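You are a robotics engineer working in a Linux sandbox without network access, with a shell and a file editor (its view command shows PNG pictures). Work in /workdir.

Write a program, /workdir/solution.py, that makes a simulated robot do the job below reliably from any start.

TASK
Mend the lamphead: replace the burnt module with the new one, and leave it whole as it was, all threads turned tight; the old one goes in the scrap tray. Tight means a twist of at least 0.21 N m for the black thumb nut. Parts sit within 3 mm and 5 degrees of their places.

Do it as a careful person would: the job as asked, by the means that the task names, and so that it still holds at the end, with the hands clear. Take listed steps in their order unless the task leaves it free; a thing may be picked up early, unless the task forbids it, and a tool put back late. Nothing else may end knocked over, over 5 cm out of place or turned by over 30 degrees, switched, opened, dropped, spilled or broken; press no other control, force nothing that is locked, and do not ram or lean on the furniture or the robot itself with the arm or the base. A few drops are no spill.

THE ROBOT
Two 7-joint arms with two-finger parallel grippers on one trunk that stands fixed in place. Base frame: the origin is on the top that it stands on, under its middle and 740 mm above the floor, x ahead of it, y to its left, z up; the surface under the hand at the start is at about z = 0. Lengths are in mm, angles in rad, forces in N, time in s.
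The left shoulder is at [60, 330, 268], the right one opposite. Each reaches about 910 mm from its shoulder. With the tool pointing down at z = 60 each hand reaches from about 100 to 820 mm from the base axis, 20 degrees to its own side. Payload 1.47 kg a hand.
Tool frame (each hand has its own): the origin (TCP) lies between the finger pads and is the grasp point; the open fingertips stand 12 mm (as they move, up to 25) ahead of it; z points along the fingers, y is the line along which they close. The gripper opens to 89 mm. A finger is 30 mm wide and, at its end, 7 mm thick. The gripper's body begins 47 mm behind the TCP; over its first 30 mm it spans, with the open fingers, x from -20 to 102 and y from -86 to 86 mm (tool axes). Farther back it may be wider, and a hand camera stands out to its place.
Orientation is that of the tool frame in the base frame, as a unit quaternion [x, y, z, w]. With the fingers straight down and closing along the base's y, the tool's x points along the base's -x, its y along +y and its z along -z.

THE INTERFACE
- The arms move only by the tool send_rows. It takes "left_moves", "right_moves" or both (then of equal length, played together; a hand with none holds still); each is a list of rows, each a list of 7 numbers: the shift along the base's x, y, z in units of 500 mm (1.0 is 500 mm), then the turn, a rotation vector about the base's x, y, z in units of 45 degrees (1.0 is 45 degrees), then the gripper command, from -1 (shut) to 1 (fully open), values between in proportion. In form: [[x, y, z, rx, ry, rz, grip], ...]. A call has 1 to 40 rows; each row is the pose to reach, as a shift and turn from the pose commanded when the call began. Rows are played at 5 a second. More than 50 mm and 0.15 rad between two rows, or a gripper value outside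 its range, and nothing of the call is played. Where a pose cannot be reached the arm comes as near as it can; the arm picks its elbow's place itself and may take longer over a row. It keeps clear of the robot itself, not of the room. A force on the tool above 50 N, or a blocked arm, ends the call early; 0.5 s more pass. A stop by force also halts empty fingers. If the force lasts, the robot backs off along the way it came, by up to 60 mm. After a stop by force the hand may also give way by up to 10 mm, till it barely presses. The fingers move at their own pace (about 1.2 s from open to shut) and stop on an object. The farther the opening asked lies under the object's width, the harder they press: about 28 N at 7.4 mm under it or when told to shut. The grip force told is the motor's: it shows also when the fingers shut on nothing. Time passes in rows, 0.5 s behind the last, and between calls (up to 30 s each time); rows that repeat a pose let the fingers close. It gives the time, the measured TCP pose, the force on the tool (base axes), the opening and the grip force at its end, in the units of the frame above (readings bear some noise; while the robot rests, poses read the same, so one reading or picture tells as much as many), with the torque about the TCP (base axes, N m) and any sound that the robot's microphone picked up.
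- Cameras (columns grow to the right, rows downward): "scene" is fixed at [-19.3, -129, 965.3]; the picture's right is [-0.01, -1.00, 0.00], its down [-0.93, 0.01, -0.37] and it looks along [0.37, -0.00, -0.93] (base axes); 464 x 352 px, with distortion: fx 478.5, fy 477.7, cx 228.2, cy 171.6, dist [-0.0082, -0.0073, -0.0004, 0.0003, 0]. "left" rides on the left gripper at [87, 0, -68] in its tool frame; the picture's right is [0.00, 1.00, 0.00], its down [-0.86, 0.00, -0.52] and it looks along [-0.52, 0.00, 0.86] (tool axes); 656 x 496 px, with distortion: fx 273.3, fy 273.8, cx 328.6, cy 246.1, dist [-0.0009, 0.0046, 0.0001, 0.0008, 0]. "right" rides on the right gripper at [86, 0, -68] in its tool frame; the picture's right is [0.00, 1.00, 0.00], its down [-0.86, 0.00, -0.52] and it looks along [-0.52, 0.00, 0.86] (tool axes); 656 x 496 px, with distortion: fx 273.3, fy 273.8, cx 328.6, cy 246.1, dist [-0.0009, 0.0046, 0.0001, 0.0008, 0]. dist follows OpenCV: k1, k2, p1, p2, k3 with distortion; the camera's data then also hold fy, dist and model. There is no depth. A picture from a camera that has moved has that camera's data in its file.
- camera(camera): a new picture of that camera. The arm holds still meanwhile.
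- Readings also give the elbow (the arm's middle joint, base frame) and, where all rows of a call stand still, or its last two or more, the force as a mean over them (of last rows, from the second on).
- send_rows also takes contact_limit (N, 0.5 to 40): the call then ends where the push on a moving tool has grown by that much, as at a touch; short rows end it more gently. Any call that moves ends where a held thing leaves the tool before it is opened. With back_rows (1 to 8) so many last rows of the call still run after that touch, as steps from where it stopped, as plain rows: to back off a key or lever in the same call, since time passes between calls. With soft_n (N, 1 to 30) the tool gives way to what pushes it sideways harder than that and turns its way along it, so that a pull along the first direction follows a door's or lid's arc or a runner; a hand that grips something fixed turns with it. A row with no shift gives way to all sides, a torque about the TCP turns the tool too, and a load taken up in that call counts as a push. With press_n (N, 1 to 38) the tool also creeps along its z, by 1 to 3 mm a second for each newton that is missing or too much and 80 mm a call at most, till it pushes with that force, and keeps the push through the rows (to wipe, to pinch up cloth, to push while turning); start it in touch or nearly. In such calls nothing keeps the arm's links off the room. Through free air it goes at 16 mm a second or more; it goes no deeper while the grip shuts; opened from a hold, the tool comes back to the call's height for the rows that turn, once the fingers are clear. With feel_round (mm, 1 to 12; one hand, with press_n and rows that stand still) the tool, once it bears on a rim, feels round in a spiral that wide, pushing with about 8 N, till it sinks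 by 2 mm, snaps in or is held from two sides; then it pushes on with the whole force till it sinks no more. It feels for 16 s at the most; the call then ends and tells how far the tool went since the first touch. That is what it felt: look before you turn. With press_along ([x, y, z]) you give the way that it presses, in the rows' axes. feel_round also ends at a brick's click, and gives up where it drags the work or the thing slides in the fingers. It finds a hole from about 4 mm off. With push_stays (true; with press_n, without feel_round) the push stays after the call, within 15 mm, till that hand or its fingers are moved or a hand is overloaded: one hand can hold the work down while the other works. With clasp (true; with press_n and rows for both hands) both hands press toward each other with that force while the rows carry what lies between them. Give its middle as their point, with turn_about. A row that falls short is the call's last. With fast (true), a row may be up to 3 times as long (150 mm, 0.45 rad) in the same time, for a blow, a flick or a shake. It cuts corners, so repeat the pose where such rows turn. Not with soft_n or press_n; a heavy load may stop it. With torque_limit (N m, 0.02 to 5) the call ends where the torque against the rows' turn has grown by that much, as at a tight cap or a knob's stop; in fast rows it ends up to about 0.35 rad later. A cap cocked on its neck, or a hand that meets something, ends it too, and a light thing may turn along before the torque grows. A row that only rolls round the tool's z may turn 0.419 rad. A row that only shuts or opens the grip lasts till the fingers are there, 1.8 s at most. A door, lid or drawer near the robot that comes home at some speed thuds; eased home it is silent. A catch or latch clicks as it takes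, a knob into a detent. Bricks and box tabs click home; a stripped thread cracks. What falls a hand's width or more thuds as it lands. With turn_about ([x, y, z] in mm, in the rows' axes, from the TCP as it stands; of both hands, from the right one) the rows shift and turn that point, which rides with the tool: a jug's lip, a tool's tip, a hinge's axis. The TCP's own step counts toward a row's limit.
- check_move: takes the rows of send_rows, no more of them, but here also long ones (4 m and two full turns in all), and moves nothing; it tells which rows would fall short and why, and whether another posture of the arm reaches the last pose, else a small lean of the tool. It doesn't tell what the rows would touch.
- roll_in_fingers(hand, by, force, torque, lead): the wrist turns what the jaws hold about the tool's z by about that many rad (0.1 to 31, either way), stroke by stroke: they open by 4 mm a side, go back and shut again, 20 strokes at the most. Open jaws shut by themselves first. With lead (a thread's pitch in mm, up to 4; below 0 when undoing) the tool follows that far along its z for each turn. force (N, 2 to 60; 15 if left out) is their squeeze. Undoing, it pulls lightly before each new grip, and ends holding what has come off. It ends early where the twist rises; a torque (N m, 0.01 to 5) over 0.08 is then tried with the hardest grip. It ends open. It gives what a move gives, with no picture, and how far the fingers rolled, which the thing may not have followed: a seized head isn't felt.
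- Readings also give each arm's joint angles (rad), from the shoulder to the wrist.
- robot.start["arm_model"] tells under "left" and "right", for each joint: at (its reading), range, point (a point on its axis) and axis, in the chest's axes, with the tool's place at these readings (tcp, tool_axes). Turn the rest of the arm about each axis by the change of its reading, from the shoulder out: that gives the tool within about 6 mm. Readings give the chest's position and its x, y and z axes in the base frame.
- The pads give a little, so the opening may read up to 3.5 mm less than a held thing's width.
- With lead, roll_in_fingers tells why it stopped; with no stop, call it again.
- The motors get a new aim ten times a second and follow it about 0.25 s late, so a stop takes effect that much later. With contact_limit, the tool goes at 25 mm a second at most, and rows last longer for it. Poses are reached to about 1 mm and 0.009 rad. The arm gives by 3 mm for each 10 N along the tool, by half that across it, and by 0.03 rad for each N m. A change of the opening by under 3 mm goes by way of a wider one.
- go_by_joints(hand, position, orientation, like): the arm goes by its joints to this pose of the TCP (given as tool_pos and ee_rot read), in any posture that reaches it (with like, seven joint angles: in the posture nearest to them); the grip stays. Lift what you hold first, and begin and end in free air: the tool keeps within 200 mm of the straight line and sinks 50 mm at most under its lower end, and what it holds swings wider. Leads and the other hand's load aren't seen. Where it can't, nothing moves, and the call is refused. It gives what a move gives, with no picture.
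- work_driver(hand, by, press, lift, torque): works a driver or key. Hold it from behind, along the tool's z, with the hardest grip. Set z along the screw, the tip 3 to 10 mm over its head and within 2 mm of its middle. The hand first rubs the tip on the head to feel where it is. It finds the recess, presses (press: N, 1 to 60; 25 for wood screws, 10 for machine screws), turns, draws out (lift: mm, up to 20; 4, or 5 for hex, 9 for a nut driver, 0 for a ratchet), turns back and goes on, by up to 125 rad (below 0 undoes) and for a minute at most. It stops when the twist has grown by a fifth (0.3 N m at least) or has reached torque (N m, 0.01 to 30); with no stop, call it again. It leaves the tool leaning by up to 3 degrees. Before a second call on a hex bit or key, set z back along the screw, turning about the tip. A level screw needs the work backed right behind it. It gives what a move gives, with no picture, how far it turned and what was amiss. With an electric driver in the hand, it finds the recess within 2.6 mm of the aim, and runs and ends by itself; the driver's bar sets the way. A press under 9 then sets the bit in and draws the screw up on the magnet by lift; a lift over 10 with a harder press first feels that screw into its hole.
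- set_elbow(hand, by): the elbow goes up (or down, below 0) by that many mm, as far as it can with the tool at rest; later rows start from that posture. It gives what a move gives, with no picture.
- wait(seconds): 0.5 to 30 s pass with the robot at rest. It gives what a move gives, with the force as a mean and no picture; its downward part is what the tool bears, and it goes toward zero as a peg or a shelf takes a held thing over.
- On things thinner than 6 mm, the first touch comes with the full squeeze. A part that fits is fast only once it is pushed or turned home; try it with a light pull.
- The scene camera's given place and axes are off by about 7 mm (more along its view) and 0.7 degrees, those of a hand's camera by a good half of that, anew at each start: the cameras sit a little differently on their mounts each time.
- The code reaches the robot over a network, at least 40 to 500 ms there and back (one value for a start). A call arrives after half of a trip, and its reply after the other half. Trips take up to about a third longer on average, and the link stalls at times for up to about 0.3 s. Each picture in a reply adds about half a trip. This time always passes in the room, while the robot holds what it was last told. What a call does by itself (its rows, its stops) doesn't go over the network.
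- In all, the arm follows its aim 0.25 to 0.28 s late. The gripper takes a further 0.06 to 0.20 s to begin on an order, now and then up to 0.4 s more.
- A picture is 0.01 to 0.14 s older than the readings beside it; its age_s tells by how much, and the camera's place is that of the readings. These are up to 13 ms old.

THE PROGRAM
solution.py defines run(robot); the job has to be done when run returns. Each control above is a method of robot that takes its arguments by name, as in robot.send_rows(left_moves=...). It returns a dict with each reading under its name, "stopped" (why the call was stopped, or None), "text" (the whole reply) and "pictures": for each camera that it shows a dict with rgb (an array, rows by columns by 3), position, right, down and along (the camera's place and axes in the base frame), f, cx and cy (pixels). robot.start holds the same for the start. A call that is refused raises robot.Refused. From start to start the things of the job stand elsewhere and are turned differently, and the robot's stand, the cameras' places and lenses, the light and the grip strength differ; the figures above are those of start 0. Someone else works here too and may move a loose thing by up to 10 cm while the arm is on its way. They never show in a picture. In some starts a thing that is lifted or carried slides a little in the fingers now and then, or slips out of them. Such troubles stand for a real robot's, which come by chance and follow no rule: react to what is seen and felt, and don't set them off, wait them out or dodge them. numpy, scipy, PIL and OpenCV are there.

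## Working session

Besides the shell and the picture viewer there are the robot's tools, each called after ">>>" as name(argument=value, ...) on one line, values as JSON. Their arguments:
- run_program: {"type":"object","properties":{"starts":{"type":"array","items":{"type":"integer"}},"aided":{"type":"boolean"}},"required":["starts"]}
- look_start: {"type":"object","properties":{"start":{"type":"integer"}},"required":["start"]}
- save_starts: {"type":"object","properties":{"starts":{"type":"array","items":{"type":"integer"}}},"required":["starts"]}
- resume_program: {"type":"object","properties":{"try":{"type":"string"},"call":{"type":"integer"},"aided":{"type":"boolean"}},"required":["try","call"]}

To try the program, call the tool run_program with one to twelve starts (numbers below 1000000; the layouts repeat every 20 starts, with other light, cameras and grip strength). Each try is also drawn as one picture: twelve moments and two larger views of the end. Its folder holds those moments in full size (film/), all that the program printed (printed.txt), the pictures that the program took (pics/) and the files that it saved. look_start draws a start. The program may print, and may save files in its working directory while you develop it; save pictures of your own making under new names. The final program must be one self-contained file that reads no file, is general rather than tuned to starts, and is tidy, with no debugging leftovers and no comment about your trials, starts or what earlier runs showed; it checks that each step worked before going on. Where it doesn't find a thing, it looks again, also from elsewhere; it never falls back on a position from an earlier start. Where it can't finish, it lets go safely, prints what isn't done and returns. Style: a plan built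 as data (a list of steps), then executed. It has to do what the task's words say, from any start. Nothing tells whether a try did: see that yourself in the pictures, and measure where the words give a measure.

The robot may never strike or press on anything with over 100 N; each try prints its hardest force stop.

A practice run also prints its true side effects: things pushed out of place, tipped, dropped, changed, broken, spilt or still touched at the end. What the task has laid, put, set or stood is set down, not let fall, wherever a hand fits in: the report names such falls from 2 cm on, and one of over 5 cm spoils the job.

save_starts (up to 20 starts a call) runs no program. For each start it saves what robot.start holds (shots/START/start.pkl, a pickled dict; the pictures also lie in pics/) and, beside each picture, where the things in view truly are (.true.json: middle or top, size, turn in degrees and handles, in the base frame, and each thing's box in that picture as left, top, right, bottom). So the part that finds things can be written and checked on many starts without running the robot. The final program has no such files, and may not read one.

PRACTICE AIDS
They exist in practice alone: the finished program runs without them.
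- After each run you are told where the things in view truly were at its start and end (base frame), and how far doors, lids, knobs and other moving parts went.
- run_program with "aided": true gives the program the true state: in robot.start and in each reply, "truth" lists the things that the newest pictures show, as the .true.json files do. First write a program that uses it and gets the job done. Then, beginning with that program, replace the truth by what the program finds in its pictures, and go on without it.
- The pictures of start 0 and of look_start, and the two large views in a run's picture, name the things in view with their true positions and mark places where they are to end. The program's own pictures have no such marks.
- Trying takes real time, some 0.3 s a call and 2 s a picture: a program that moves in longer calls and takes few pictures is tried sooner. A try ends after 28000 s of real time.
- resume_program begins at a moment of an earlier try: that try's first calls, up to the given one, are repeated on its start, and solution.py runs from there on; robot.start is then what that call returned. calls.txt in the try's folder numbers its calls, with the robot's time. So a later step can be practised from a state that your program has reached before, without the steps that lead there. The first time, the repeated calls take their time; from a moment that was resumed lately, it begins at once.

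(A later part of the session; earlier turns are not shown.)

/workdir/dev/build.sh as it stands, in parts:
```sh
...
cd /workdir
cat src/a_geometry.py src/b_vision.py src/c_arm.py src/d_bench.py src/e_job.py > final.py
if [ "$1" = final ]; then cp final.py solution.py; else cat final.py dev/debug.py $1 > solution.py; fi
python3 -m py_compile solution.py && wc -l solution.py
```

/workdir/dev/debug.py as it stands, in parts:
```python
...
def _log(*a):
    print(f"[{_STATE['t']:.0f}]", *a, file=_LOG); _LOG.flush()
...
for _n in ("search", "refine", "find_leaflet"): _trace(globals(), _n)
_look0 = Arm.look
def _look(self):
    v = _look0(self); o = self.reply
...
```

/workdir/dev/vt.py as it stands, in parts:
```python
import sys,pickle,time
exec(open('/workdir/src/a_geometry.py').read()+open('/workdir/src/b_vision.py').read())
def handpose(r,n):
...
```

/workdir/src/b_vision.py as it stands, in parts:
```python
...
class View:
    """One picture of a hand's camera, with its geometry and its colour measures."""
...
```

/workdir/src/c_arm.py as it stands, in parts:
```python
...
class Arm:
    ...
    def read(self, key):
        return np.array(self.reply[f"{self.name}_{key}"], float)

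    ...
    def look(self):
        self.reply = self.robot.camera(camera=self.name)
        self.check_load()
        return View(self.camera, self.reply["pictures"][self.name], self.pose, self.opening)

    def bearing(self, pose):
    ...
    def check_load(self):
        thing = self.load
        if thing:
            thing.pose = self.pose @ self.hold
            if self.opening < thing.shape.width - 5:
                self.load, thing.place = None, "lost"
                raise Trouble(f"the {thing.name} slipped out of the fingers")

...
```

>>> run_program(starts=[1,2,3,4,5,6,7,8,9,12,16,19], aided=true)

```text
start 1: the program crashed; ended at 20 s after 9 calls; force stops 0; side effects: none; picture: runs/015_start1/film.png
truly, at the start (base frame, mm): module middle [200.0, -6.0, 51.0], turned -90.0 degrees; module middle [200.0, -50.0, 51.0], turned -90.0 degrees; module middle [162.0, -257.0, 6.0], turned 21.0 degrees; reflector block middle [200.0, -50.0, 64.0], turned -90.0 degrees; lens plate middle [200.0, -50.0, 77.0], turned -90.0 degrees; lamp hood middle [200.0, -50.0, 84.0], turned -90.0 degrees; black thumb nut middle [200.0, 30.0, 99.0], turned -90.0 degrees; black thumb nut middle [200.0, -130.0, 99.0], turned -90.0 degrees; burnt module middle [200.0, -94.0, 51.0], turned -90.0 degrees; scrap top [320.0, 220.0, 4.0], turned -90.0 degrees; lamphead leaflet middle [404.0, -137.0, 133.0], turned -86.0 degrees; scrap tray middle [320.0, 220.0, 15.0], turned -90.0 degrees
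truly, at the end (base frame, mm): module middle [200.0, -6.0, 51.0], turned -90.0 degrees; module middle [200.0, -50.0, 51.0], turned -90.0 degrees; module middle [162.0, -257.0, 6.0], turned 21.0 degrees; reflector block middle [200.0, -50.0, 64.0], turned -90.0 degrees; lens plate middle [200.0, -50.0, 77.0], turned -90.0 degrees; lamp hood middle [200.0, -50.0, 84.0], turned -90.0 degrees; black thumb nut middle [200.0, 30.0, 99.0], turned -90.0 degrees; black thumb nut middle [200.0, -130.0, 99.0], turned -90.0 degrees; scrap top [320.0, 220.0, 4.0], turned -90.0 degrees
Traceback (most recent call last):
  File "solution.py", line 1199, in run
    if attempt(robot, what, step, job, *arguments):
       ~~~~~~~^^^^^^^^^^^^^^^^^^^^^^^^^^^^^^^^^^^^
  File "solution.py", line 1265, in attempt
    action(*arguments)
    ~~~~~~^^^^^^^^^^^^
  File "solution.py", line 933, in survey
    own = [arm.look()] if apart(arm.pose, arm.parking) < 20 else []
           ~~~~~~~~^^
  File "solution.py", line 1247, in _look
    v = _look0(self); o = self.reply
  File "solution.py", line 431, in look
    return View(self.camera, self.reply["pictures"][self.name], self.pose, self.opening)
                                                                ^^^^^^^^^
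  File "solution.py", line 420, in pose
    pose = frame(*self.read("tool_pos"))
                  ~~~~~~~~~^^^^^^^^^^^^
  File "solution.py", line 416, in read
    return np.array(self.reply[f"{self.name}_{key}"], float)
                    ~~~~~~~~~~^^^^^^^^^^^^^^^^^^^^^^
KeyError: 'left_tool_pos'

start 2: the program crashed; ended at 21 s after 9 calls; force stops 0; side effects: none; picture: runs/015_start2/film.png
truly, at the start (base frame, mm): module middle [250.0, 144.0, 51.0], turned -90.0 degrees; module middle [250.0, 100.0, 51.0], turned -90.0 degrees; module middle [352.0, -165.0, 6.0], turned 109.0 degrees; reflector block middle [250.0, 100.0, 64.0], turned -90.0 degrees; lens plate middle [250.0, 100.0, 77.0], turned -90.0 degrees; lamp hood middle [250.0, 100.0, 84.0], turned -90.0 degrees; black thumb nut middle [250.0, 180.0, 99.0], turned -90.0 degrees; black thumb nut middle [250.0, 20.0, 99.0], turned -90.0 degrees; burnt module middle [250.0, 56.0, 51.0], turned -90.0 degrees; scrap top [366.0, 32.0, 4.0], turned -112.0 degrees; lamphead leaflet middle [570.0, 45.0, 133.0], turned -94.0 degrees; scrap tray middle [366.0, 32.0, 15.0], turned -112.0 degrees
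truly, at the end (base frame, mm): module middle [250.0, 144.0, 51.0], turned -90.0 degrees; module middle [250.0, 100.0, 51.0], turned -90.0 degrees; module middle [352.0, -165.0, 6.0], turned 109.0 degrees; reflector block middle [250.0, 100.0, 64.0], turned -90.0 degrees; lens plate middle [250.0, 100.0, 77.0], turned -90.0 degrees; lamp hood middle [250.0, 100.0, 84.0], turned -90.0 degrees; black thumb nut middle [250.0, 180.0, 99.0], turned -90.0 degrees; black thumb nut middle [250.0, 20.0, 99.0], turned -90.0 degrees; burnt module middle [250.0, 56.0, 51.0], turned -90.0 degrees; scrap top [366.0, 32.0, 4.0], turned -112.0 degrees
Traceback (most recent call last):
  File "solution.py", line 1199, in run
    if attempt(robot, what, step, job, *arguments):
       ~~~~~~~^^^^^^^^^^^^^^^^^^^^^^^^^^^^^^^^^^^^
  File "solution.py", line 1265, in attempt
    action(*arguments)
    ~~~~~~^^^^^^^^^^^^
  File "solution.py", line 933, in survey
    own = [arm.look()] if apart(arm.pose, arm.parking) < 20 else []
           ~~~~~~~~^^
  File "solution.py", line 1247, in _look
    v = _look0(self); o = self.reply
  File "solution.py", line 431, in look
    return View(self.camera, self.reply["pictures"][self.name], self.pose, self.opening)
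                                                                ^^^^^^^^^
  File "solution.py", line 420, in pose
    pose = frame(*self.read("tool_pos"))
                  ~~~~~~~~~^^^^^^^^^^^^
  File "solution.py", line 416, in read
    return np.array(self.reply[f"{self.name}_{key}"], float)
                    ~~~~~~~~~~^^^^^^^^^^^^^^^^^^^^^^
KeyError: 'left_tool_pos'

start 3: the program crashed; ended at 20 s after 9 calls; force stops 0; side effects: none; picture: runs/015_start3/film.png
truly, at the start (base frame, mm): module middle [300.0, 94.0, 51.0], turned -90.0 degrees; module middle [300.0, 50.0, 51.0], turned -90.0 degrees; module middle [240.0, -145.0, 6.0], turned 31.0 degrees; reflector block middle [300.0, 50.0, 64.0], turned -90.0 degrees; lens plate middle [300.0, 50.0, 77.0], turned -90.0 degrees; lamp hood middle [300.0, 50.0, 84.0], turned -90.0 degrees; black thumb nut middle [300.0, 130.0, 99.0], turned -90.0 degrees; black thumb nut middle [300.0, -30.0, 99.0], turned -90.0 degrees; burnt module middle [300.0, 6.0, 51.0], turned -90.0 degrees; scrap top [403.0, 12.0, 4.0], turned 96.0 degrees; lamphead leaflet middle [579.0, 64.0, 133.0], turned -90.0 degrees; scrap tray middle [403.0, 12.0, 15.0], turned 96.0 degrees
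truly, at the end (base frame, mm): module middle [300.0, 94.0, 51.0], turned -90.0 degrees; module middle [300.0, 50.0, 51.0], turned -90.0 degrees; module middle [240.0, -145.0, 6.0], turned 31.0 degrees; reflector block middle [300.0, 50.0, 64.0], turned -90.0 degrees; lens plate middle [300.0, 50.0, 77.0], turned -90.0 degrees; lamp hood middle [300.0, 50.0, 84.0], turned -90.0 degrees; black thumb nut middle [300.0, 130.0, 99.0], turned -90.0 degrees; black thumb nut middle [300.0, -30.0, 99.0], turned -90.0 degrees; burnt module middle [300.0, 6.0, 51.0], turned -90.0 degrees; scrap top [403.0, 12.0, 4.0], turned 96.0 degrees
Traceback (most recent call last):
  File "solution.py", line 1199, in run
    if attempt(robot, what, step, job, *arguments):
       ~~~~~~~^^^^^^^^^^^^^^^^^^^^^^^^^^^^^^^^^^^^
  File "solution.py", line 1265, in attempt
    action(*arguments)
    ~~~~~~^^^^^^^^^^^^
  File "solution.py", line 933, in survey
    own = [arm.look()] if apart(arm.pose, arm.parking) < 20 else []
           ~~~~~~~~^^
  File "solution.py", line 1247, in _look
    v = _look0(self); o = self.reply
  File "solution.py", line 431, in look
    return View(self.camera, self.reply["pictures"][self.name], self.pose, self.opening)
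                                                                ^^^^^^^^^
  File "solution.py", line 420, in pose
    pose = frame(*self.read("tool_pos"))
                  ~~~~~~~~~^^^^^^^^^^^^
  File "solution.py", line 416, in read
    return np.array(self.reply[f"{self.name}_{key}"], float)
                    ~~~~~~~~~~^^^^^^^^^^^^^^^^^^^^^^
KeyError: 'left_tool_pos'

start 4: the program crashed; ended at 18 s after 8 calls; force stops 0; side effects: none; picture: runs/015_start4/film.png
truly, at the start (base frame, mm): module middle [300.0, -156.0, 51.0], turned -90.0 degrees; module middle [300.0, -200.0, 51.0], turned -90.0 degrees; module middle [191.0, -178.0, 6.0], turned 131.0 degrees; reflector block middle [300.0, -200.0, 64.0], turned -90.0 degrees; lens plate middle [300.0, -200.0, 77.0], turned -90.0 degrees; lamp hood middle [300.0, -200.0, 84.0], turned -90.0 degrees; black thumb nut middle [300.0, -120.0, 99.0], turned -90.0 degrees; black thumb nut middle [300.0, -280.0, 99.0], turned -90.0 degrees; burnt module middle [300.0, -244.0, 51.0], turned -90.0 degrees; scrap top [420.0, 70.0, 4.0], turned -90.0 degrees; scrap tray middle [420.0, 70.0, 15.0], turned -90.0 degrees; lamphead leaflet middle [580.0, -278.0, 133.0], turned -105.0 degrees
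truly, at the end (base frame, mm): module middle [300.0, -156.0, 51.0], turned -90.0 degrees; module middle [300.0, -200.0, 51.0], turned -90.0 degrees; module middle [191.0, -178.0, 6.0], turned 131.0 degrees; reflector block middle [300.0, -200.0, 64.0], turned -90.0 degrees; lens plate middle [300.0, -200.0, 77.0], turned -90.0 degrees; lamp hood middle [300.0, -200.0, 84.0], turned -90.0 degrees; black thumb nut middle [300.0, -120.0, 99.0], turned -90.0 degrees; black thumb nut middle [300.0, -280.0, 99.0], turned -90.0 degrees; burnt module middle [300.0, -244.0, 51.0], turned -90.0 degrees; scrap top [420.0, 70.0, 4.0], turned -90.0 degrees; strap clamp middle [379.0, 745.0, 5.0], turned 0.0 degrees
Traceback (most recent call last):
  File "solution.py", line 1199, in run
    if attempt(robot, what, step, job, *arguments):
       ~~~~~~~^^^^^^^^^^^^^^^^^^^^^^^^^^^^^^^^^^^^
  File "solution.py", line 1265, in attempt
    action(*arguments)
    ~~~~~~^^^^^^^^^^^^
  File "solution.py", line 933, in survey
    own = [arm.look()] if apart(arm.pose, arm.parking) < 20 else []
           ~~~~~~~~^^
  File "solution.py", line 1247, in _look
    v = _look0(self); o = self.reply
  File "solution.py", line 431, in look
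    return View(self.camera, self.reply["pictures"][self.name], self.pose, self.opening)
                                                                ^^^^^^^^^
  File "solution.py", line 420, in pose
    pose = frame(*self.read("tool_pos"))
                  ~~~~~~~~~^^^^^^^^^^^^
  File "solution.py", line 416, in read
    return np.array(self.reply[f"{self.name}_{key}"], float)
                    ~~~~~~~~~~^^^^^^^^^^^^^^^^^^^^^^
KeyError: 'left_tool_pos'

start 5: the program crashed; ended at 16 s after 8 calls; force stops 0; side effects: none; picture: runs/015_start5/film.png
truly, at the start (base frame, mm): module middle [200.0, -106.0, 51.0], turned -90.0 degrees; module middle [200.0, -150.0, 51.0], turned -90.0 degrees; module middle [260.0, -400.0, 6.0], turned 8.0 degrees; reflector block middle [200.0, -150.0, 64.0], turned -90.0 degrees; lens plate middle [200.0, -150.0, 77.0], turned -90.0 degrees; lamp hood middle [200.0, -150.0, 84.0], turned -90.0 degrees; black thumb nut middle [200.0, -70.0, 99.0], turned -90.0 degrees; black thumb nut middle [200.0, -230.0, 99.0], turned -90.0 degrees; burnt module middle [200.0, -194.0, 51.0], turned -90.0 degrees; scrap top [320.0, 120.0, 4.0], turned -90.0 degrees; lamphead leaflet middle [485.0, -228.0, 133.0], turned -85.0 degrees; scrap tray middle [320.0, 120.0, 15.0], turned -90.0 degrees
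truly, at the end (base frame, mm): module middle [200.0, -106.0, 51.0], turned -90.0 degrees; module middle [200.0, -150.0, 51.0], turned -90.0 degrees; module middle [260.0, -400.0, 6.0], turned 8.0 degrees; reflector block middle [200.0, -150.0, 64.0], turned -90.0 degrees; lens plate middle [200.0, -150.0, 77.0], turned -90.0 degrees; lamp hood middle [200.0, -150.0, 84.0], turned -90.0 degrees; black thumb nut middle [200.0, -70.0, 99.0], turned -90.0 degrees; black thumb nut middle [200.0, -230.0, 99.0], turned -90.0 degrees; burnt module middle [200.0, -194.0, 51.0], turned -90.0 degrees; scrap top [320.0, 120.0, 4.0], turned -90.0 degrees
Traceback (most recent call last):
  File "solution.py", line 1199, in run
    if attempt(robot, what, step, job, *arguments):
       ~~~~~~~^^^^^^^^^^^^^^^^^^^^^^^^^^^^^^^^^^^^
  File "solution.py", line 1265, in attempt
    action(*arguments)
    ~~~~~~^^^^^^^^^^^^
  File "solution.py", line 933, in survey
    own = [arm.look()] if apart(arm.pose, arm.parking) < 20 else []
           ~~~~~~~~^^
  File "solution.py", line 1247, in _look
    v = _look0(self); o = self.reply
  File "solution.py", line 431, in look
    return View(self.camera, self.reply["pictures"][self.name], self.pose, self.opening)
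                                                                ^^^^^^^^^
  File "solution.py", line 420, in pose
    pose = frame(*self.read("tool_pos"))
                  ~~~~~~~~~^^^^^^^^^^^^
  File "solution.py", line 416, in read
    return np.array(self.reply[f"{self.name}_{key}"], float)
                    ~~~~~~~~~~^^^^^^^^^^^^^^^^^^^^^^
KeyError: 'left_tool_pos'

start 6: the program crashed; ended at 15 s after 8 calls; force stops 0; side effects: none; picture: runs/015_start6/film.png
truly, at the start (base frame, mm): module middle [250.0, -156.0, 51.0], turned -90.0 degrees; module middle [250.0, -200.0, 51.0], turned -90.0 degrees; module middle [439.0, -316.0, 6.0], turned 57.0 degrees; reflector block middle [250.0, -200.0, 64.0], turned -90.0 degrees; lens plate middle [250.0, -200.0, 77.0], turned -90.0 degrees; lamp hood middle [250.0, -200.0, 84.0], turned -90.0 degrees; black thumb nut middle [250.0, -120.0, 99.0], turned -90.0 degrees; black thumb nut middle [250.0, -280.0, 99.0], turned -90.0 degrees; burnt module middle [250.0, -244.0, 51.0], turned -90.0 degrees; scrap top [370.0, 70.0, 4.0], turned -90.0 degrees; scrap tray middle [370.0, 70.0, 15.0], turned -90.0 degrees; lamphead leaflet middle [593.0, -252.0, 133.0], turned -90.0 degrees
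truly, at the end (base frame, mm): module middle [250.0, -156.0, 51.0], turned -90.0 degrees; module middle [250.0, -200.0, 51.0], turned -90.0 degrees; module middle [439.0, -316.0, 6.0], turned 57.0 degrees; reflector block middle [250.0, -200.0, 64.0], turned -90.0 degrees; lens plate middle [250.0, -200.0, 77.0], turned -90.0 degrees; lamp hood middle [250.0, -200.0, 84.0], turned -90.0 degrees; black thumb nut middle [250.0, -120.0, 99.0], turned -90.0 degrees; black thumb nut middle [250.0, -280.0, 99.0], turned -90.0 degrees; burnt module middle [250.0, -244.0, 51.0], turned -90.0 degrees; scrap top [370.0, 70.0, 4.0], turned -90.0 degrees; strap clamp middle [329.0, 745.0, 5.0], turned 0.0 degrees
Traceback (most recent call last):
  File "solution.py", line 1199, in run
    if attempt(robot, what, step, job, *arguments):
       ~~~~~~~^^^^^^^^^^^^^^^^^^^^^^^^^^^^^^^^^^^^
  File "solution.py", line 1265, in attempt
    action(*arguments)
    ~~~~~~^^^^^^^^^^^^
  File "solution.py", line 933, in survey
    own = [arm.look()] if apart(arm.pose, arm.parking) < 20 else []
           ~~~~~~~~^^
  File "solution.py", line 1247, in _look
    v = _look0(self); o = self.reply
  File "solution.py", line 431, in look
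    return View(self.camera, self.reply["pictures"][self.name], self.pose, self.opening)
                                                                ^^^^^^^^^
  File "solution.py", line 420, in pose
    pose = frame(*self.read("tool_pos"))
                  ~~~~~~~~~^^^^^^^^^^^^
  File "solution.py", line 416, in read
    return np.array(self.reply[f"{self.name}_{key}"], float)
                    ~~~~~~~~~~^^^^^^^^^^^^^^^^^^^^^^
KeyError: 'left_tool_pos'

start 7: the program crashed; ended at 21 s after 9 calls; force stops 0; side effects: none; picture: runs/015_start7/film.png
truly, at the start (base frame, mm): module middle [200.0, -6.0, 51.0], turned -90.0 degrees; module middle [200.0, -50.0, 51.0], turned -90.0 degrees; module middle [260.0, -264.0, 6.0], turned -67.0 degrees; reflector block middle [200.0, -50.0, 64.0], turned -90.0 degrees; lens plate middle [200.0, -50.0, 77.0], turned -90.0 degrees; lamp hood middle [200.0, -50.0, 84.0], turned -90.0 degrees; black thumb nut middle [200.0, 30.0, 99.0], turned -90.0 degrees; black thumb nut middle [200.0, -130.0, 99.0], turned -90.0 degrees; burnt module middle [200.0, -94.0, 51.0], turned -90.0 degrees; scrap top [320.0, 220.0, 4.0], turned -90.0 degrees; lamphead leaflet middle [499.0, -95.0, 133.0], turned -77.0 degrees; scrap tray middle [320.0, 220.0, 15.0], turned -90.0 degrees
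truly, at the end (base frame, mm): module middle [200.0, -6.0, 51.0], turned -90.0 degrees; module middle [200.0, -50.0, 51.0], turned -90.0 degrees; module middle [260.0, -264.0, 6.0], turned -67.0 degrees; reflector block middle [200.0, -50.0, 64.0], turned -90.0 degrees; lens plate middle [200.0, -50.0, 77.0], turned -90.0 degrees; lamp hood middle [200.0, -50.0, 84.0], turned -90.0 degrees; black thumb nut middle [200.0, 30.0, 99.0], turned -90.0 degrees; black thumb nut middle [200.0, -130.0, 99.0], turned -90.0 degrees; scrap top [320.0, 220.0, 4.0], turned -90.0 degrees
Traceback (most recent call last):
  File "solution.py", line 1199, in run
    if attempt(robot, what, step, job, *arguments):
       ~~~~~~~^^^^^^^^^^^^^^^^^^^^^^^^^^^^^^^^^^^^
  File "solution.py", line 1265, in attempt
    action(*arguments)
    ~~~~~~^^^^^^^^^^^^
  File "solution.py", line 933, in survey
    own = [arm.look()] if apart(arm.pose, arm.parking) < 20 else []
           ~~~~~~~~^^
  File "solution.py", line 1247, in _look
    v = _look0(self); o = self.reply
  File "solution.py", line 431, in look
    return View(self.camera, self.reply["pictures"][self.name], self.pose, self.opening)
                                                                ^^^^^^^^^
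  File "solution.py", line 420, in pose
    pose = frame(*self.read("tool_pos"))
                  ~~~~~~~~~^^^^^^^^^^^^
  File "solution.py", line 416, in read
    return np.array(self.reply[f"{self.name}_{key}"], float)
                    ~~~~~~~~~~^^^^^^^^^^^^^^^^^^^^^^
KeyError: 'left_tool_pos'

start 8: the program crashed; ended at 20 s after 9 calls; force stops 0; side effects: none; picture: runs/015_start8/film.png
truly, at the start (base frame, mm): module middle [200.0, -106.0, 51.0], turned -90.0 degrees; module middle [200.0, -150.0, 51.0], turned -90.0 degrees; module middle [296.0, -101.0, 6.0], turned 37.0 degrees; reflector block middle [200.0, -150.0, 64.0], turned -90.0 degrees; lens plate middle [200.0, -150.0, 77.0], turned -90.0 degrees; lamp hood middle [200.0, -150.0, 84.0], turned -90.0 degrees; black thumb nut middle [200.0, -70.0, 99.0], turned -90.0 degrees; black thumb nut middle [200.0, -230.0, 99.0], turned -90.0 degrees; burnt module middle [200.0, -194.0, 51.0], turned -90.0 degrees; scrap top [320.0, 120.0, 4.0], turned -90.0 degrees; lamphead leaflet middle [527.0, -86.0, 133.0], turned -89.0 degrees; scrap tray middle [320.0, 120.0, 15.0], turned -90.0 degrees
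truly, at the end (base frame, mm): module middle [200.0, -106.0, 51.0], turned -90.0 degrees; module middle [200.0, -150.0, 51.0], turned -90.0 degrees; module middle [296.0, -101.0, 6.0], turned 37.0 degrees; reflector block middle [200.0, -150.0, 64.0], turned -90.0 degrees; lens plate middle [200.0, -150.0, 77.0], turned -90.0 degrees; lamp hood middle [200.0, -150.0, 84.0], turned -90.0 degrees; black thumb nut middle [200.0, -70.0, 99.0], turned -90.0 degrees; black thumb nut middle [200.0, -230.0, 99.0], turned -90.0 degrees; burnt module middle [200.0, -194.0, 51.0], turned -90.0 degrees; scrap top [320.0, 120.0, 4.0], turned -90.0 degrees
Traceback (most recent call last):
  File "solution.py", line 1199, in run
    if attempt(robot, what, step, job, *arguments):
       ~~~~~~~^^^^^^^^^^^^^^^^^^^^^^^^^^^^^^^^^^^^
  File "solution.py", line 1265, in attempt
    action(*arguments)
    ~~~~~~^^^^^^^^^^^^
  File "solution.py", line 933, in survey
    own = [arm.look()] if apart(arm.pose, arm.parking) < 20 else []
           ~~~~~~~~^^
  File "solution.py", line 1247, in _look
    v = _look0(self); o = self.reply
  File "solution.py", line 431, in look
    return View(self.camera, self.reply["pictures"][self.name], self.pose, self.opening)
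                                                                ^^^^^^^^^
  File "solution.py", line 420, in pose
    pose = frame(*self.read("tool_pos"))
                  ~~~~~~~~~^^^^^^^^^^^^
  File "solution.py", line 416, in read
    return np.array(self.reply[f"{self.name}_{key}"], float)
                    ~~~~~~~~~~^^^^^^^^^^^^^^^^^^^^^^
KeyError: 'left_tool_pos'

start 9: the program crashed; ended at 19 s after 8 calls; force stops 0; side effects: none; picture: runs/015_start9/film.png
truly, at the start (base frame, mm): module middle [300.0, -156.0, 51.0], turned -90.0 degrees; module middle [300.0, -200.0, 51.0], turned -90.0 degrees; module middle [149.0, -214.0, 6.0], turned -124.0 degrees; reflector block middle [300.0, -200.0, 64.0], turned -90.0 degrees; lens plate middle [300.0, -200.0, 77.0], turned -90.0 degrees; lamp hood middle [300.0, -200.0, 84.0], turned -90.0 degrees; black thumb nut middle [300.0, -120.0, 99.0], turned -90.0 degrees; black thumb nut middle [300.0, -280.0, 99.0], turned -90.0 degrees; burnt module middle [300.0, -244.0, 51.0], turned -90.0 degrees; scrap top [420.0, 70.0, 4.0], turned -90.0 degrees; lamphead leaflet middle [556.0, -304.0, 133.0], turned -86.0 degrees; scrap tray middle [420.0, 70.0, 15.0], turned -90.0 degrees
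truly, at the end (base frame, mm): module middle [300.0, -156.0, 51.0], turned -90.0 degrees; module middle [300.0, -200.0, 51.0], turned -90.0 degrees; module middle [149.0, -214.0, 6.0], turned -124.0 degrees; reflector block middle [300.0, -200.0, 64.0], turned -90.0 degrees; lens plate middle [300.0, -200.0, 77.0], turned -90.0 degrees; lamp hood middle [300.0, -200.0, 84.0], turned -90.0 degrees; black thumb nut middle [300.0, -120.0, 99.0], turned -90.0 degrees; black thumb nut middle [300.0, -280.0, 99.0], turned -90.0 degrees; scrap top [420.0, 70.0, 4.0], turned -90.0 degrees; strap clamp middle [379.0, 745.0, 5.0], turned 0.0 degrees; brass thumb nut middle [280.0, 790.0, 9.0], turned -90.0 degrees; strap clamp middle [379.0, 800.0, 5.0], turned 0.0 degrees
Traceback (most recent call last):
  File "solution.py", line 1199, in run
    if attempt(robot, what, step, job, *arguments):
       ~~~~~~~^^^^^^^^^^^^^^^^^^^^^^^^^^^^^^^^^^^^
  File "solution.py", line 1265, in attempt
    action(*arguments)
    ~~~~~~^^^^^^^^^^^^
  File "solution.py", line 933, in survey
    own = [arm.look()] if apart(arm.pose, arm.parking) < 20 else []
           ~~~~~~~~^^
  File "solution.py", line 1247, in _look
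    v = _look0(self); o = self.reply
  File "solution.py", line 431, in look
    return View(self.camera, self.reply["pictures"][self.name], self.pose, self.opening)
                                                                ^^^^^^^^^
  File "solution.py", line 420, in pose
    pose = frame(*self.read("tool_pos"))
                  ~~~~~~~~~^^^^^^^^^^^^
  File "solution.py", line 416, in read
    return np.array(self.reply[f"{self.name}_{key}"], float)
                    ~~~~~~~~~~^^^^^^^^^^^^^^^^^^^^^^
KeyError: 'left_tool_pos'

start 12: the program crashed; ended at 22 s after 9 calls; force stops 0; side effects: none; picture: runs/015_start12/film.png
truly, at the start (base frame, mm): module middle [300.0, -56.0, 51.0], turned -90.0 degrees; module middle [300.0, -100.0, 51.0], turned -90.0 degrees; module middle [446.0, -295.0, 6.0], turned 158.0 degrees; reflector block middle [300.0, -100.0, 64.0], turned -90.0 degrees; lens plate middle [300.0, -100.0, 77.0], turned -90.0 degrees; lamp hood middle [300.0, -100.0, 84.0], turned -90.0 degrees; black thumb nut middle [300.0, -20.0, 99.0], turned -90.0 degrees; black thumb nut middle [300.0, -180.0, 99.0], turned -90.0 degrees; burnt module middle [300.0, -144.0, 51.0], turned -90.0 degrees; scrap top [420.0, 170.0, 4.0], turned -90.0 degrees; lamphead leaflet middle [605.0, -175.0, 133.0], turned -83.0 degrees; scrap tray middle [420.0, 170.0, 15.0], turned -90.0 degrees
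truly, at the end (base frame, mm): module middle [300.0, -56.0, 51.0], turned -90.0 degrees; module middle [300.0, -100.0, 51.0], turned -90.0 degrees; module middle [446.0, -295.0, 6.0], turned 158.0 degrees; reflector block middle [300.0, -100.0, 64.0], turned -90.0 degrees; lens plate middle [300.0, -100.0, 77.0], turned -90.0 degrees; lamp hood middle [300.0, -100.0, 84.0], turned -90.0 degrees; black thumb nut middle [300.0, -20.0, 99.0], turned -90.0 degrees; black thumb nut middle [300.0, -180.0, 99.0], turned -90.0 degrees; burnt module middle [300.0, -144.0, 51.0], turned -90.0 degrees; scrap top [420.0, 170.0, 4.0], turned -90.0 degrees
Traceback (most recent call last):
  File "solution.py", line 1199, in run
    if attempt(robot, what, step, job, *arguments):
       ~~~~~~~^^^^^^^^^^^^^^^^^^^^^^^^^^^^^^^^^^^^
  File "solution.py", line 1265, in attempt
    action(*arguments)
    ~~~~~~^^^^^^^^^^^^
  File "solution.py", line 933, in survey
    own = [arm.look()] if apart(arm.pose, arm.parking) < 20 else []
           ~~~~~~~~^^
  File "solution.py", line 1247, in _look
    v = _look0(self); o = self.reply
  File "solution.py", line 431, in look
    return View(self.camera, self.reply["pictures"][self.name], self.pose, self.opening)
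                                                                ^^^^^^^^^
  File "solution.py", line 420, in pose
    pose = frame(*self.read("tool_pos"))
                  ~~~~~~~~~^^^^^^^^^^^^
  File "solution.py", line 416, in read
    return np.array(self.reply[f"{self.name}_{key}"], float)
                    ~~~~~~~~~~^^^^^^^^^^^^^^^^^^^^^^
KeyError: 'left_tool_pos'

start 16: the program crashed; ended at 21 s after 9 calls; force stops 0; side effects: none; picture: runs/015_start16/film.png
truly, at the start (base frame, mm): module middle [250.0, 44.0, 51.0], turned -90.0 degrees; module middle [250.0, 0.0, 51.0], turned -90.0 degrees; module middle [297.0, -300.0, 6.0], turned -17.0 degrees; reflector block middle [250.0, 0.0, 64.0], turned -90.0 degrees; lens plate middle [250.0, 0.0, 77.0], turned -90.0 degrees; lamp hood middle [250.0, 0.0, 84.0], turned -90.0 degrees; black thumb nut middle [250.0, 80.0, 99.0], turned -90.0 degrees; black thumb nut middle [250.0, -80.0, 99.0], turned -90.0 degrees; burnt module middle [250.0, -44.0, 51.0], turned -90.0 degrees; scrap top [370.0, 270.0, 4.0], turned -90.0 degrees; lamphead leaflet middle [581.0, -20.0, 133.0], turned -87.0 degrees; scrap tray middle [370.0, 270.0, 15.0], turned -90.0 degrees
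truly, at the end (base frame, mm): module middle [250.0, 44.0, 51.0], turned -90.0 degrees; module middle [250.0, 0.0, 51.0], turned -90.0 degrees; module middle [297.0, -300.0, 6.0], turned -17.0 degrees; reflector block middle [250.0, 0.0, 64.0], turned -90.0 degrees; lens plate middle [250.0, 0.0, 77.0], turned -90.0 degrees; lamp hood middle [250.0, 0.0, 84.0], turned -90.0 degrees; black thumb nut middle [250.0, 80.0, 99.0], turned -90.0 degrees; black thumb nut middle [250.0, -80.0, 99.0], turned -90.0 degrees; burnt module middle [250.0, -44.0, 51.0], turned -90.0 degrees; scrap top [370.0, 270.0, 4.0], turned -90.0 degrees
Traceback (most recent call last):
  File "solution.py", line 1199, in run
    if attempt(robot, what, step, job, *arguments):
       ~~~~~~~^^^^^^^^^^^^^^^^^^^^^^^^^^^^^^^^^^^^
  File "solution.py", line 1265, in attempt
    action(*arguments)
    ~~~~~~^^^^^^^^^^^^
  File "solution.py", line 933, in survey
    own = [arm.look()] if apart(arm.pose, arm.parking) < 20 else []
           ~~~~~~~~^^
  File "solution.py", line 1247, in _look
    v = _look0(self); o = self.reply
  File "solution.py", line 431, in look
    return View(self.camera, self.reply["pictures"][self.name], self.pose, self.opening)
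                                                                ^^^^^^^^^
  File "solution.py", line 420, in pose
    pose = frame(*self.read("tool_pos"))
                  ~~~~~~~~~^^^^^^^^^^^^
  File "solution.py", line 416, in read
    return np.array(self.reply[f"{self.name}_{key}"], float)
                    ~~~~~~~~~~^^^^^^^^^^^^^^^^^^^^^^
KeyError: 'left_tool_pos'

start 19: the program crashed; ended at 15 s after 8 calls; force stops 0; side effects: none; picture: runs/015_start19/film.png
truly, at the start (base frame, mm): module middle [300.0, -206.0, 51.0], turned -90.0 degrees; module middle [300.0, -250.0, 51.0], turned -90.0 degrees; module middle [422.0, -394.0, 6.0], turned -142.0 degrees; reflector block middle [300.0, -250.0, 64.0], turned -90.0 degrees; lens plate middle [300.0, -250.0, 77.0], turned -90.0 degrees; lamp hood middle [300.0, -250.0, 84.0], turned -90.0 degrees; black thumb nut middle [300.0, -170.0, 99.0], turned -90.0 degrees; black thumb nut middle [300.0, -330.0, 99.0], turned -90.0 degrees; burnt module middle [300.0, -294.0, 51.0], turned -90.0 degrees; scrap top [420.0, 20.0, 4.0], turned -90.0 degrees; scrap tray middle [420.0, 20.0, 15.0], turned -90.0 degrees; lamphead leaflet middle [629.0, -327.0, 133.0], turned -84.0 degrees
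truly, at the end (base frame, mm): module middle [300.0, -206.0, 51.0], turned -90.0 degrees; module middle [300.0, -250.0, 51.0], turned -90.0 degrees; module middle [422.0, -394.0, 6.0], turned -142.0 degrees; reflector block middle [300.0, -250.0, 64.0], turned -90.0 degrees; lens plate middle [300.0, -250.0, 77.0], turned -90.0 degrees; lamp hood middle [300.0, -250.0, 84.0], turned -90.0 degrees; black thumb nut middle [300.0, -170.0, 99.0], turned -90.0 degrees; black thumb nut middle [300.0, -330.0, 99.0], turned -90.0 degrees; burnt module middle [300.0, -294.0, 51.0], turned -90.0 degrees; scrap top [420.0, 20.0, 4.0], turned -90.0 degrees; strap clamp middle [379.0, 695.0, 5.0], turned 0.0 degrees; brass thumb nut middle [280.0, 740.0, 9.0], turned -90.0 degrees; strap clamp middle [379.0, 750.0, 5.0], turned 0.0 degrees
Traceback (most recent call last):
  File "solution.py", line 1199, in run
    if attempt(robot, what, step, job, *arguments):
       ~~~~~~~^^^^^^^^^^^^^^^^^^^^^^^^^^^^^^^^^^^^
  File "solution.py", line 1265, in attempt
    action(*arguments)
    ~~~~~~^^^^^^^^^^^^
  File "solution.py", line 933, in survey
    own = [arm.look()] if apart(arm.pose, arm.parking) < 20 else []
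           ~~~~~~~~^^
  File "solution.py", line 1247, in _look
    v = _look0(self); o = self.reply
  File "solution.py", line 431, in look
    return View(self.camera, self.reply["pictures"][self.name], self.pose, self.opening)
                                                                ^^^^^^^^^
  File "solution.py", line 420, in pose
    pose = frame(*self.read("tool_pos"))
                  ~~~~~~~~~^^^^^^^^^^^^
  File "solution.py", line 416, in read
    return np.array(self.reply[f"{self.name}_{key}"], float)
                    ~~~~~~~~~~^^^^^^^^^^^^^^^^^^^^^^
KeyError: 'left_tool_pos'
```

```bash
cd /workdir && python3 - <<'EOF'
def sub(path,a,b,count=1):
    s=open(path).read(); assert a in s,(path,a); open(path,'w').write(s.replace(a,b,count))
sub('src/c_arm.py','''        self.reply = self.robot.camera(camera=self.name)
        self.check_load()
        return View(self.camera, self.reply["pictures"][self.name], self.pose, self.opening)
''','''        return View(self.camera, self.robot.camera(camera=self.name)["pictures"][self.name], self.pose, self.opening)
''')
D='dev/debug.py'
sub(D,'''    v = _look0(self); o = self.reply
''','''    o = self.robot.camera(camera=self.name)
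    v = View(self.camera, o["pictures"][self.name], self.pose, self.opening)
''')
sub(D,"_look0 = Arm.look\n","")
open(D,'a').write('''_run = run
def run(robot):
    try: _run(robot)
    except Exception as e:
        _log(_tb.format_exc()); print("CRASH", repr(e), _tb.extract_tb(e.__traceback__)[-1][1:3])
''')
EOF
cat > dev/sub.py <<'EOF'
def sub(path,a,b,count=1):
    s=open(path).read(); assert a in s,(path,a); open(path,'w').write(s.replace(a,b,count))
G,V,A,B,J,D=['/workdir/'+p for p in ('src/a_geometry.py','src/b_vision.py','src/c_arm.py','src/d_bench.py','src/e_job.py','dev/debug.py')]
EOF
dev/build.sh; python3 -m pyflakes final.py 2>&1 | head -3; grep -n "self.reply" final.py | head -20
```

```text
1281 solution.py
python3.13: No module named pyflakes
406:        self.robot, self.name, self.reply = robot, name, robot.start
416:        return np.array(self.reply[f"{self.name}_{key}"], float)
473:            self.reply = self.robot.send_rows(**self.rows(poses[first], poses[first + 1:first + 22]), **limits)
475:            if self.reply["stopped"]:
476:                return self.reply["stopped"]
514:        self.reply = self.robot.send_rows(**self.rows(self.pose, [self.pose] * 3))
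547:        self.reply = self.robot.roll_in_fingers(hand=self.name, by=by, force=15, torque=torque,
550:        return abs(self.reply.get("fingers rolled", 0)), self.reply["stopped"] or ""
553:        self.reply = self.robot.set_elbow(hand=self.name, by=300)
```

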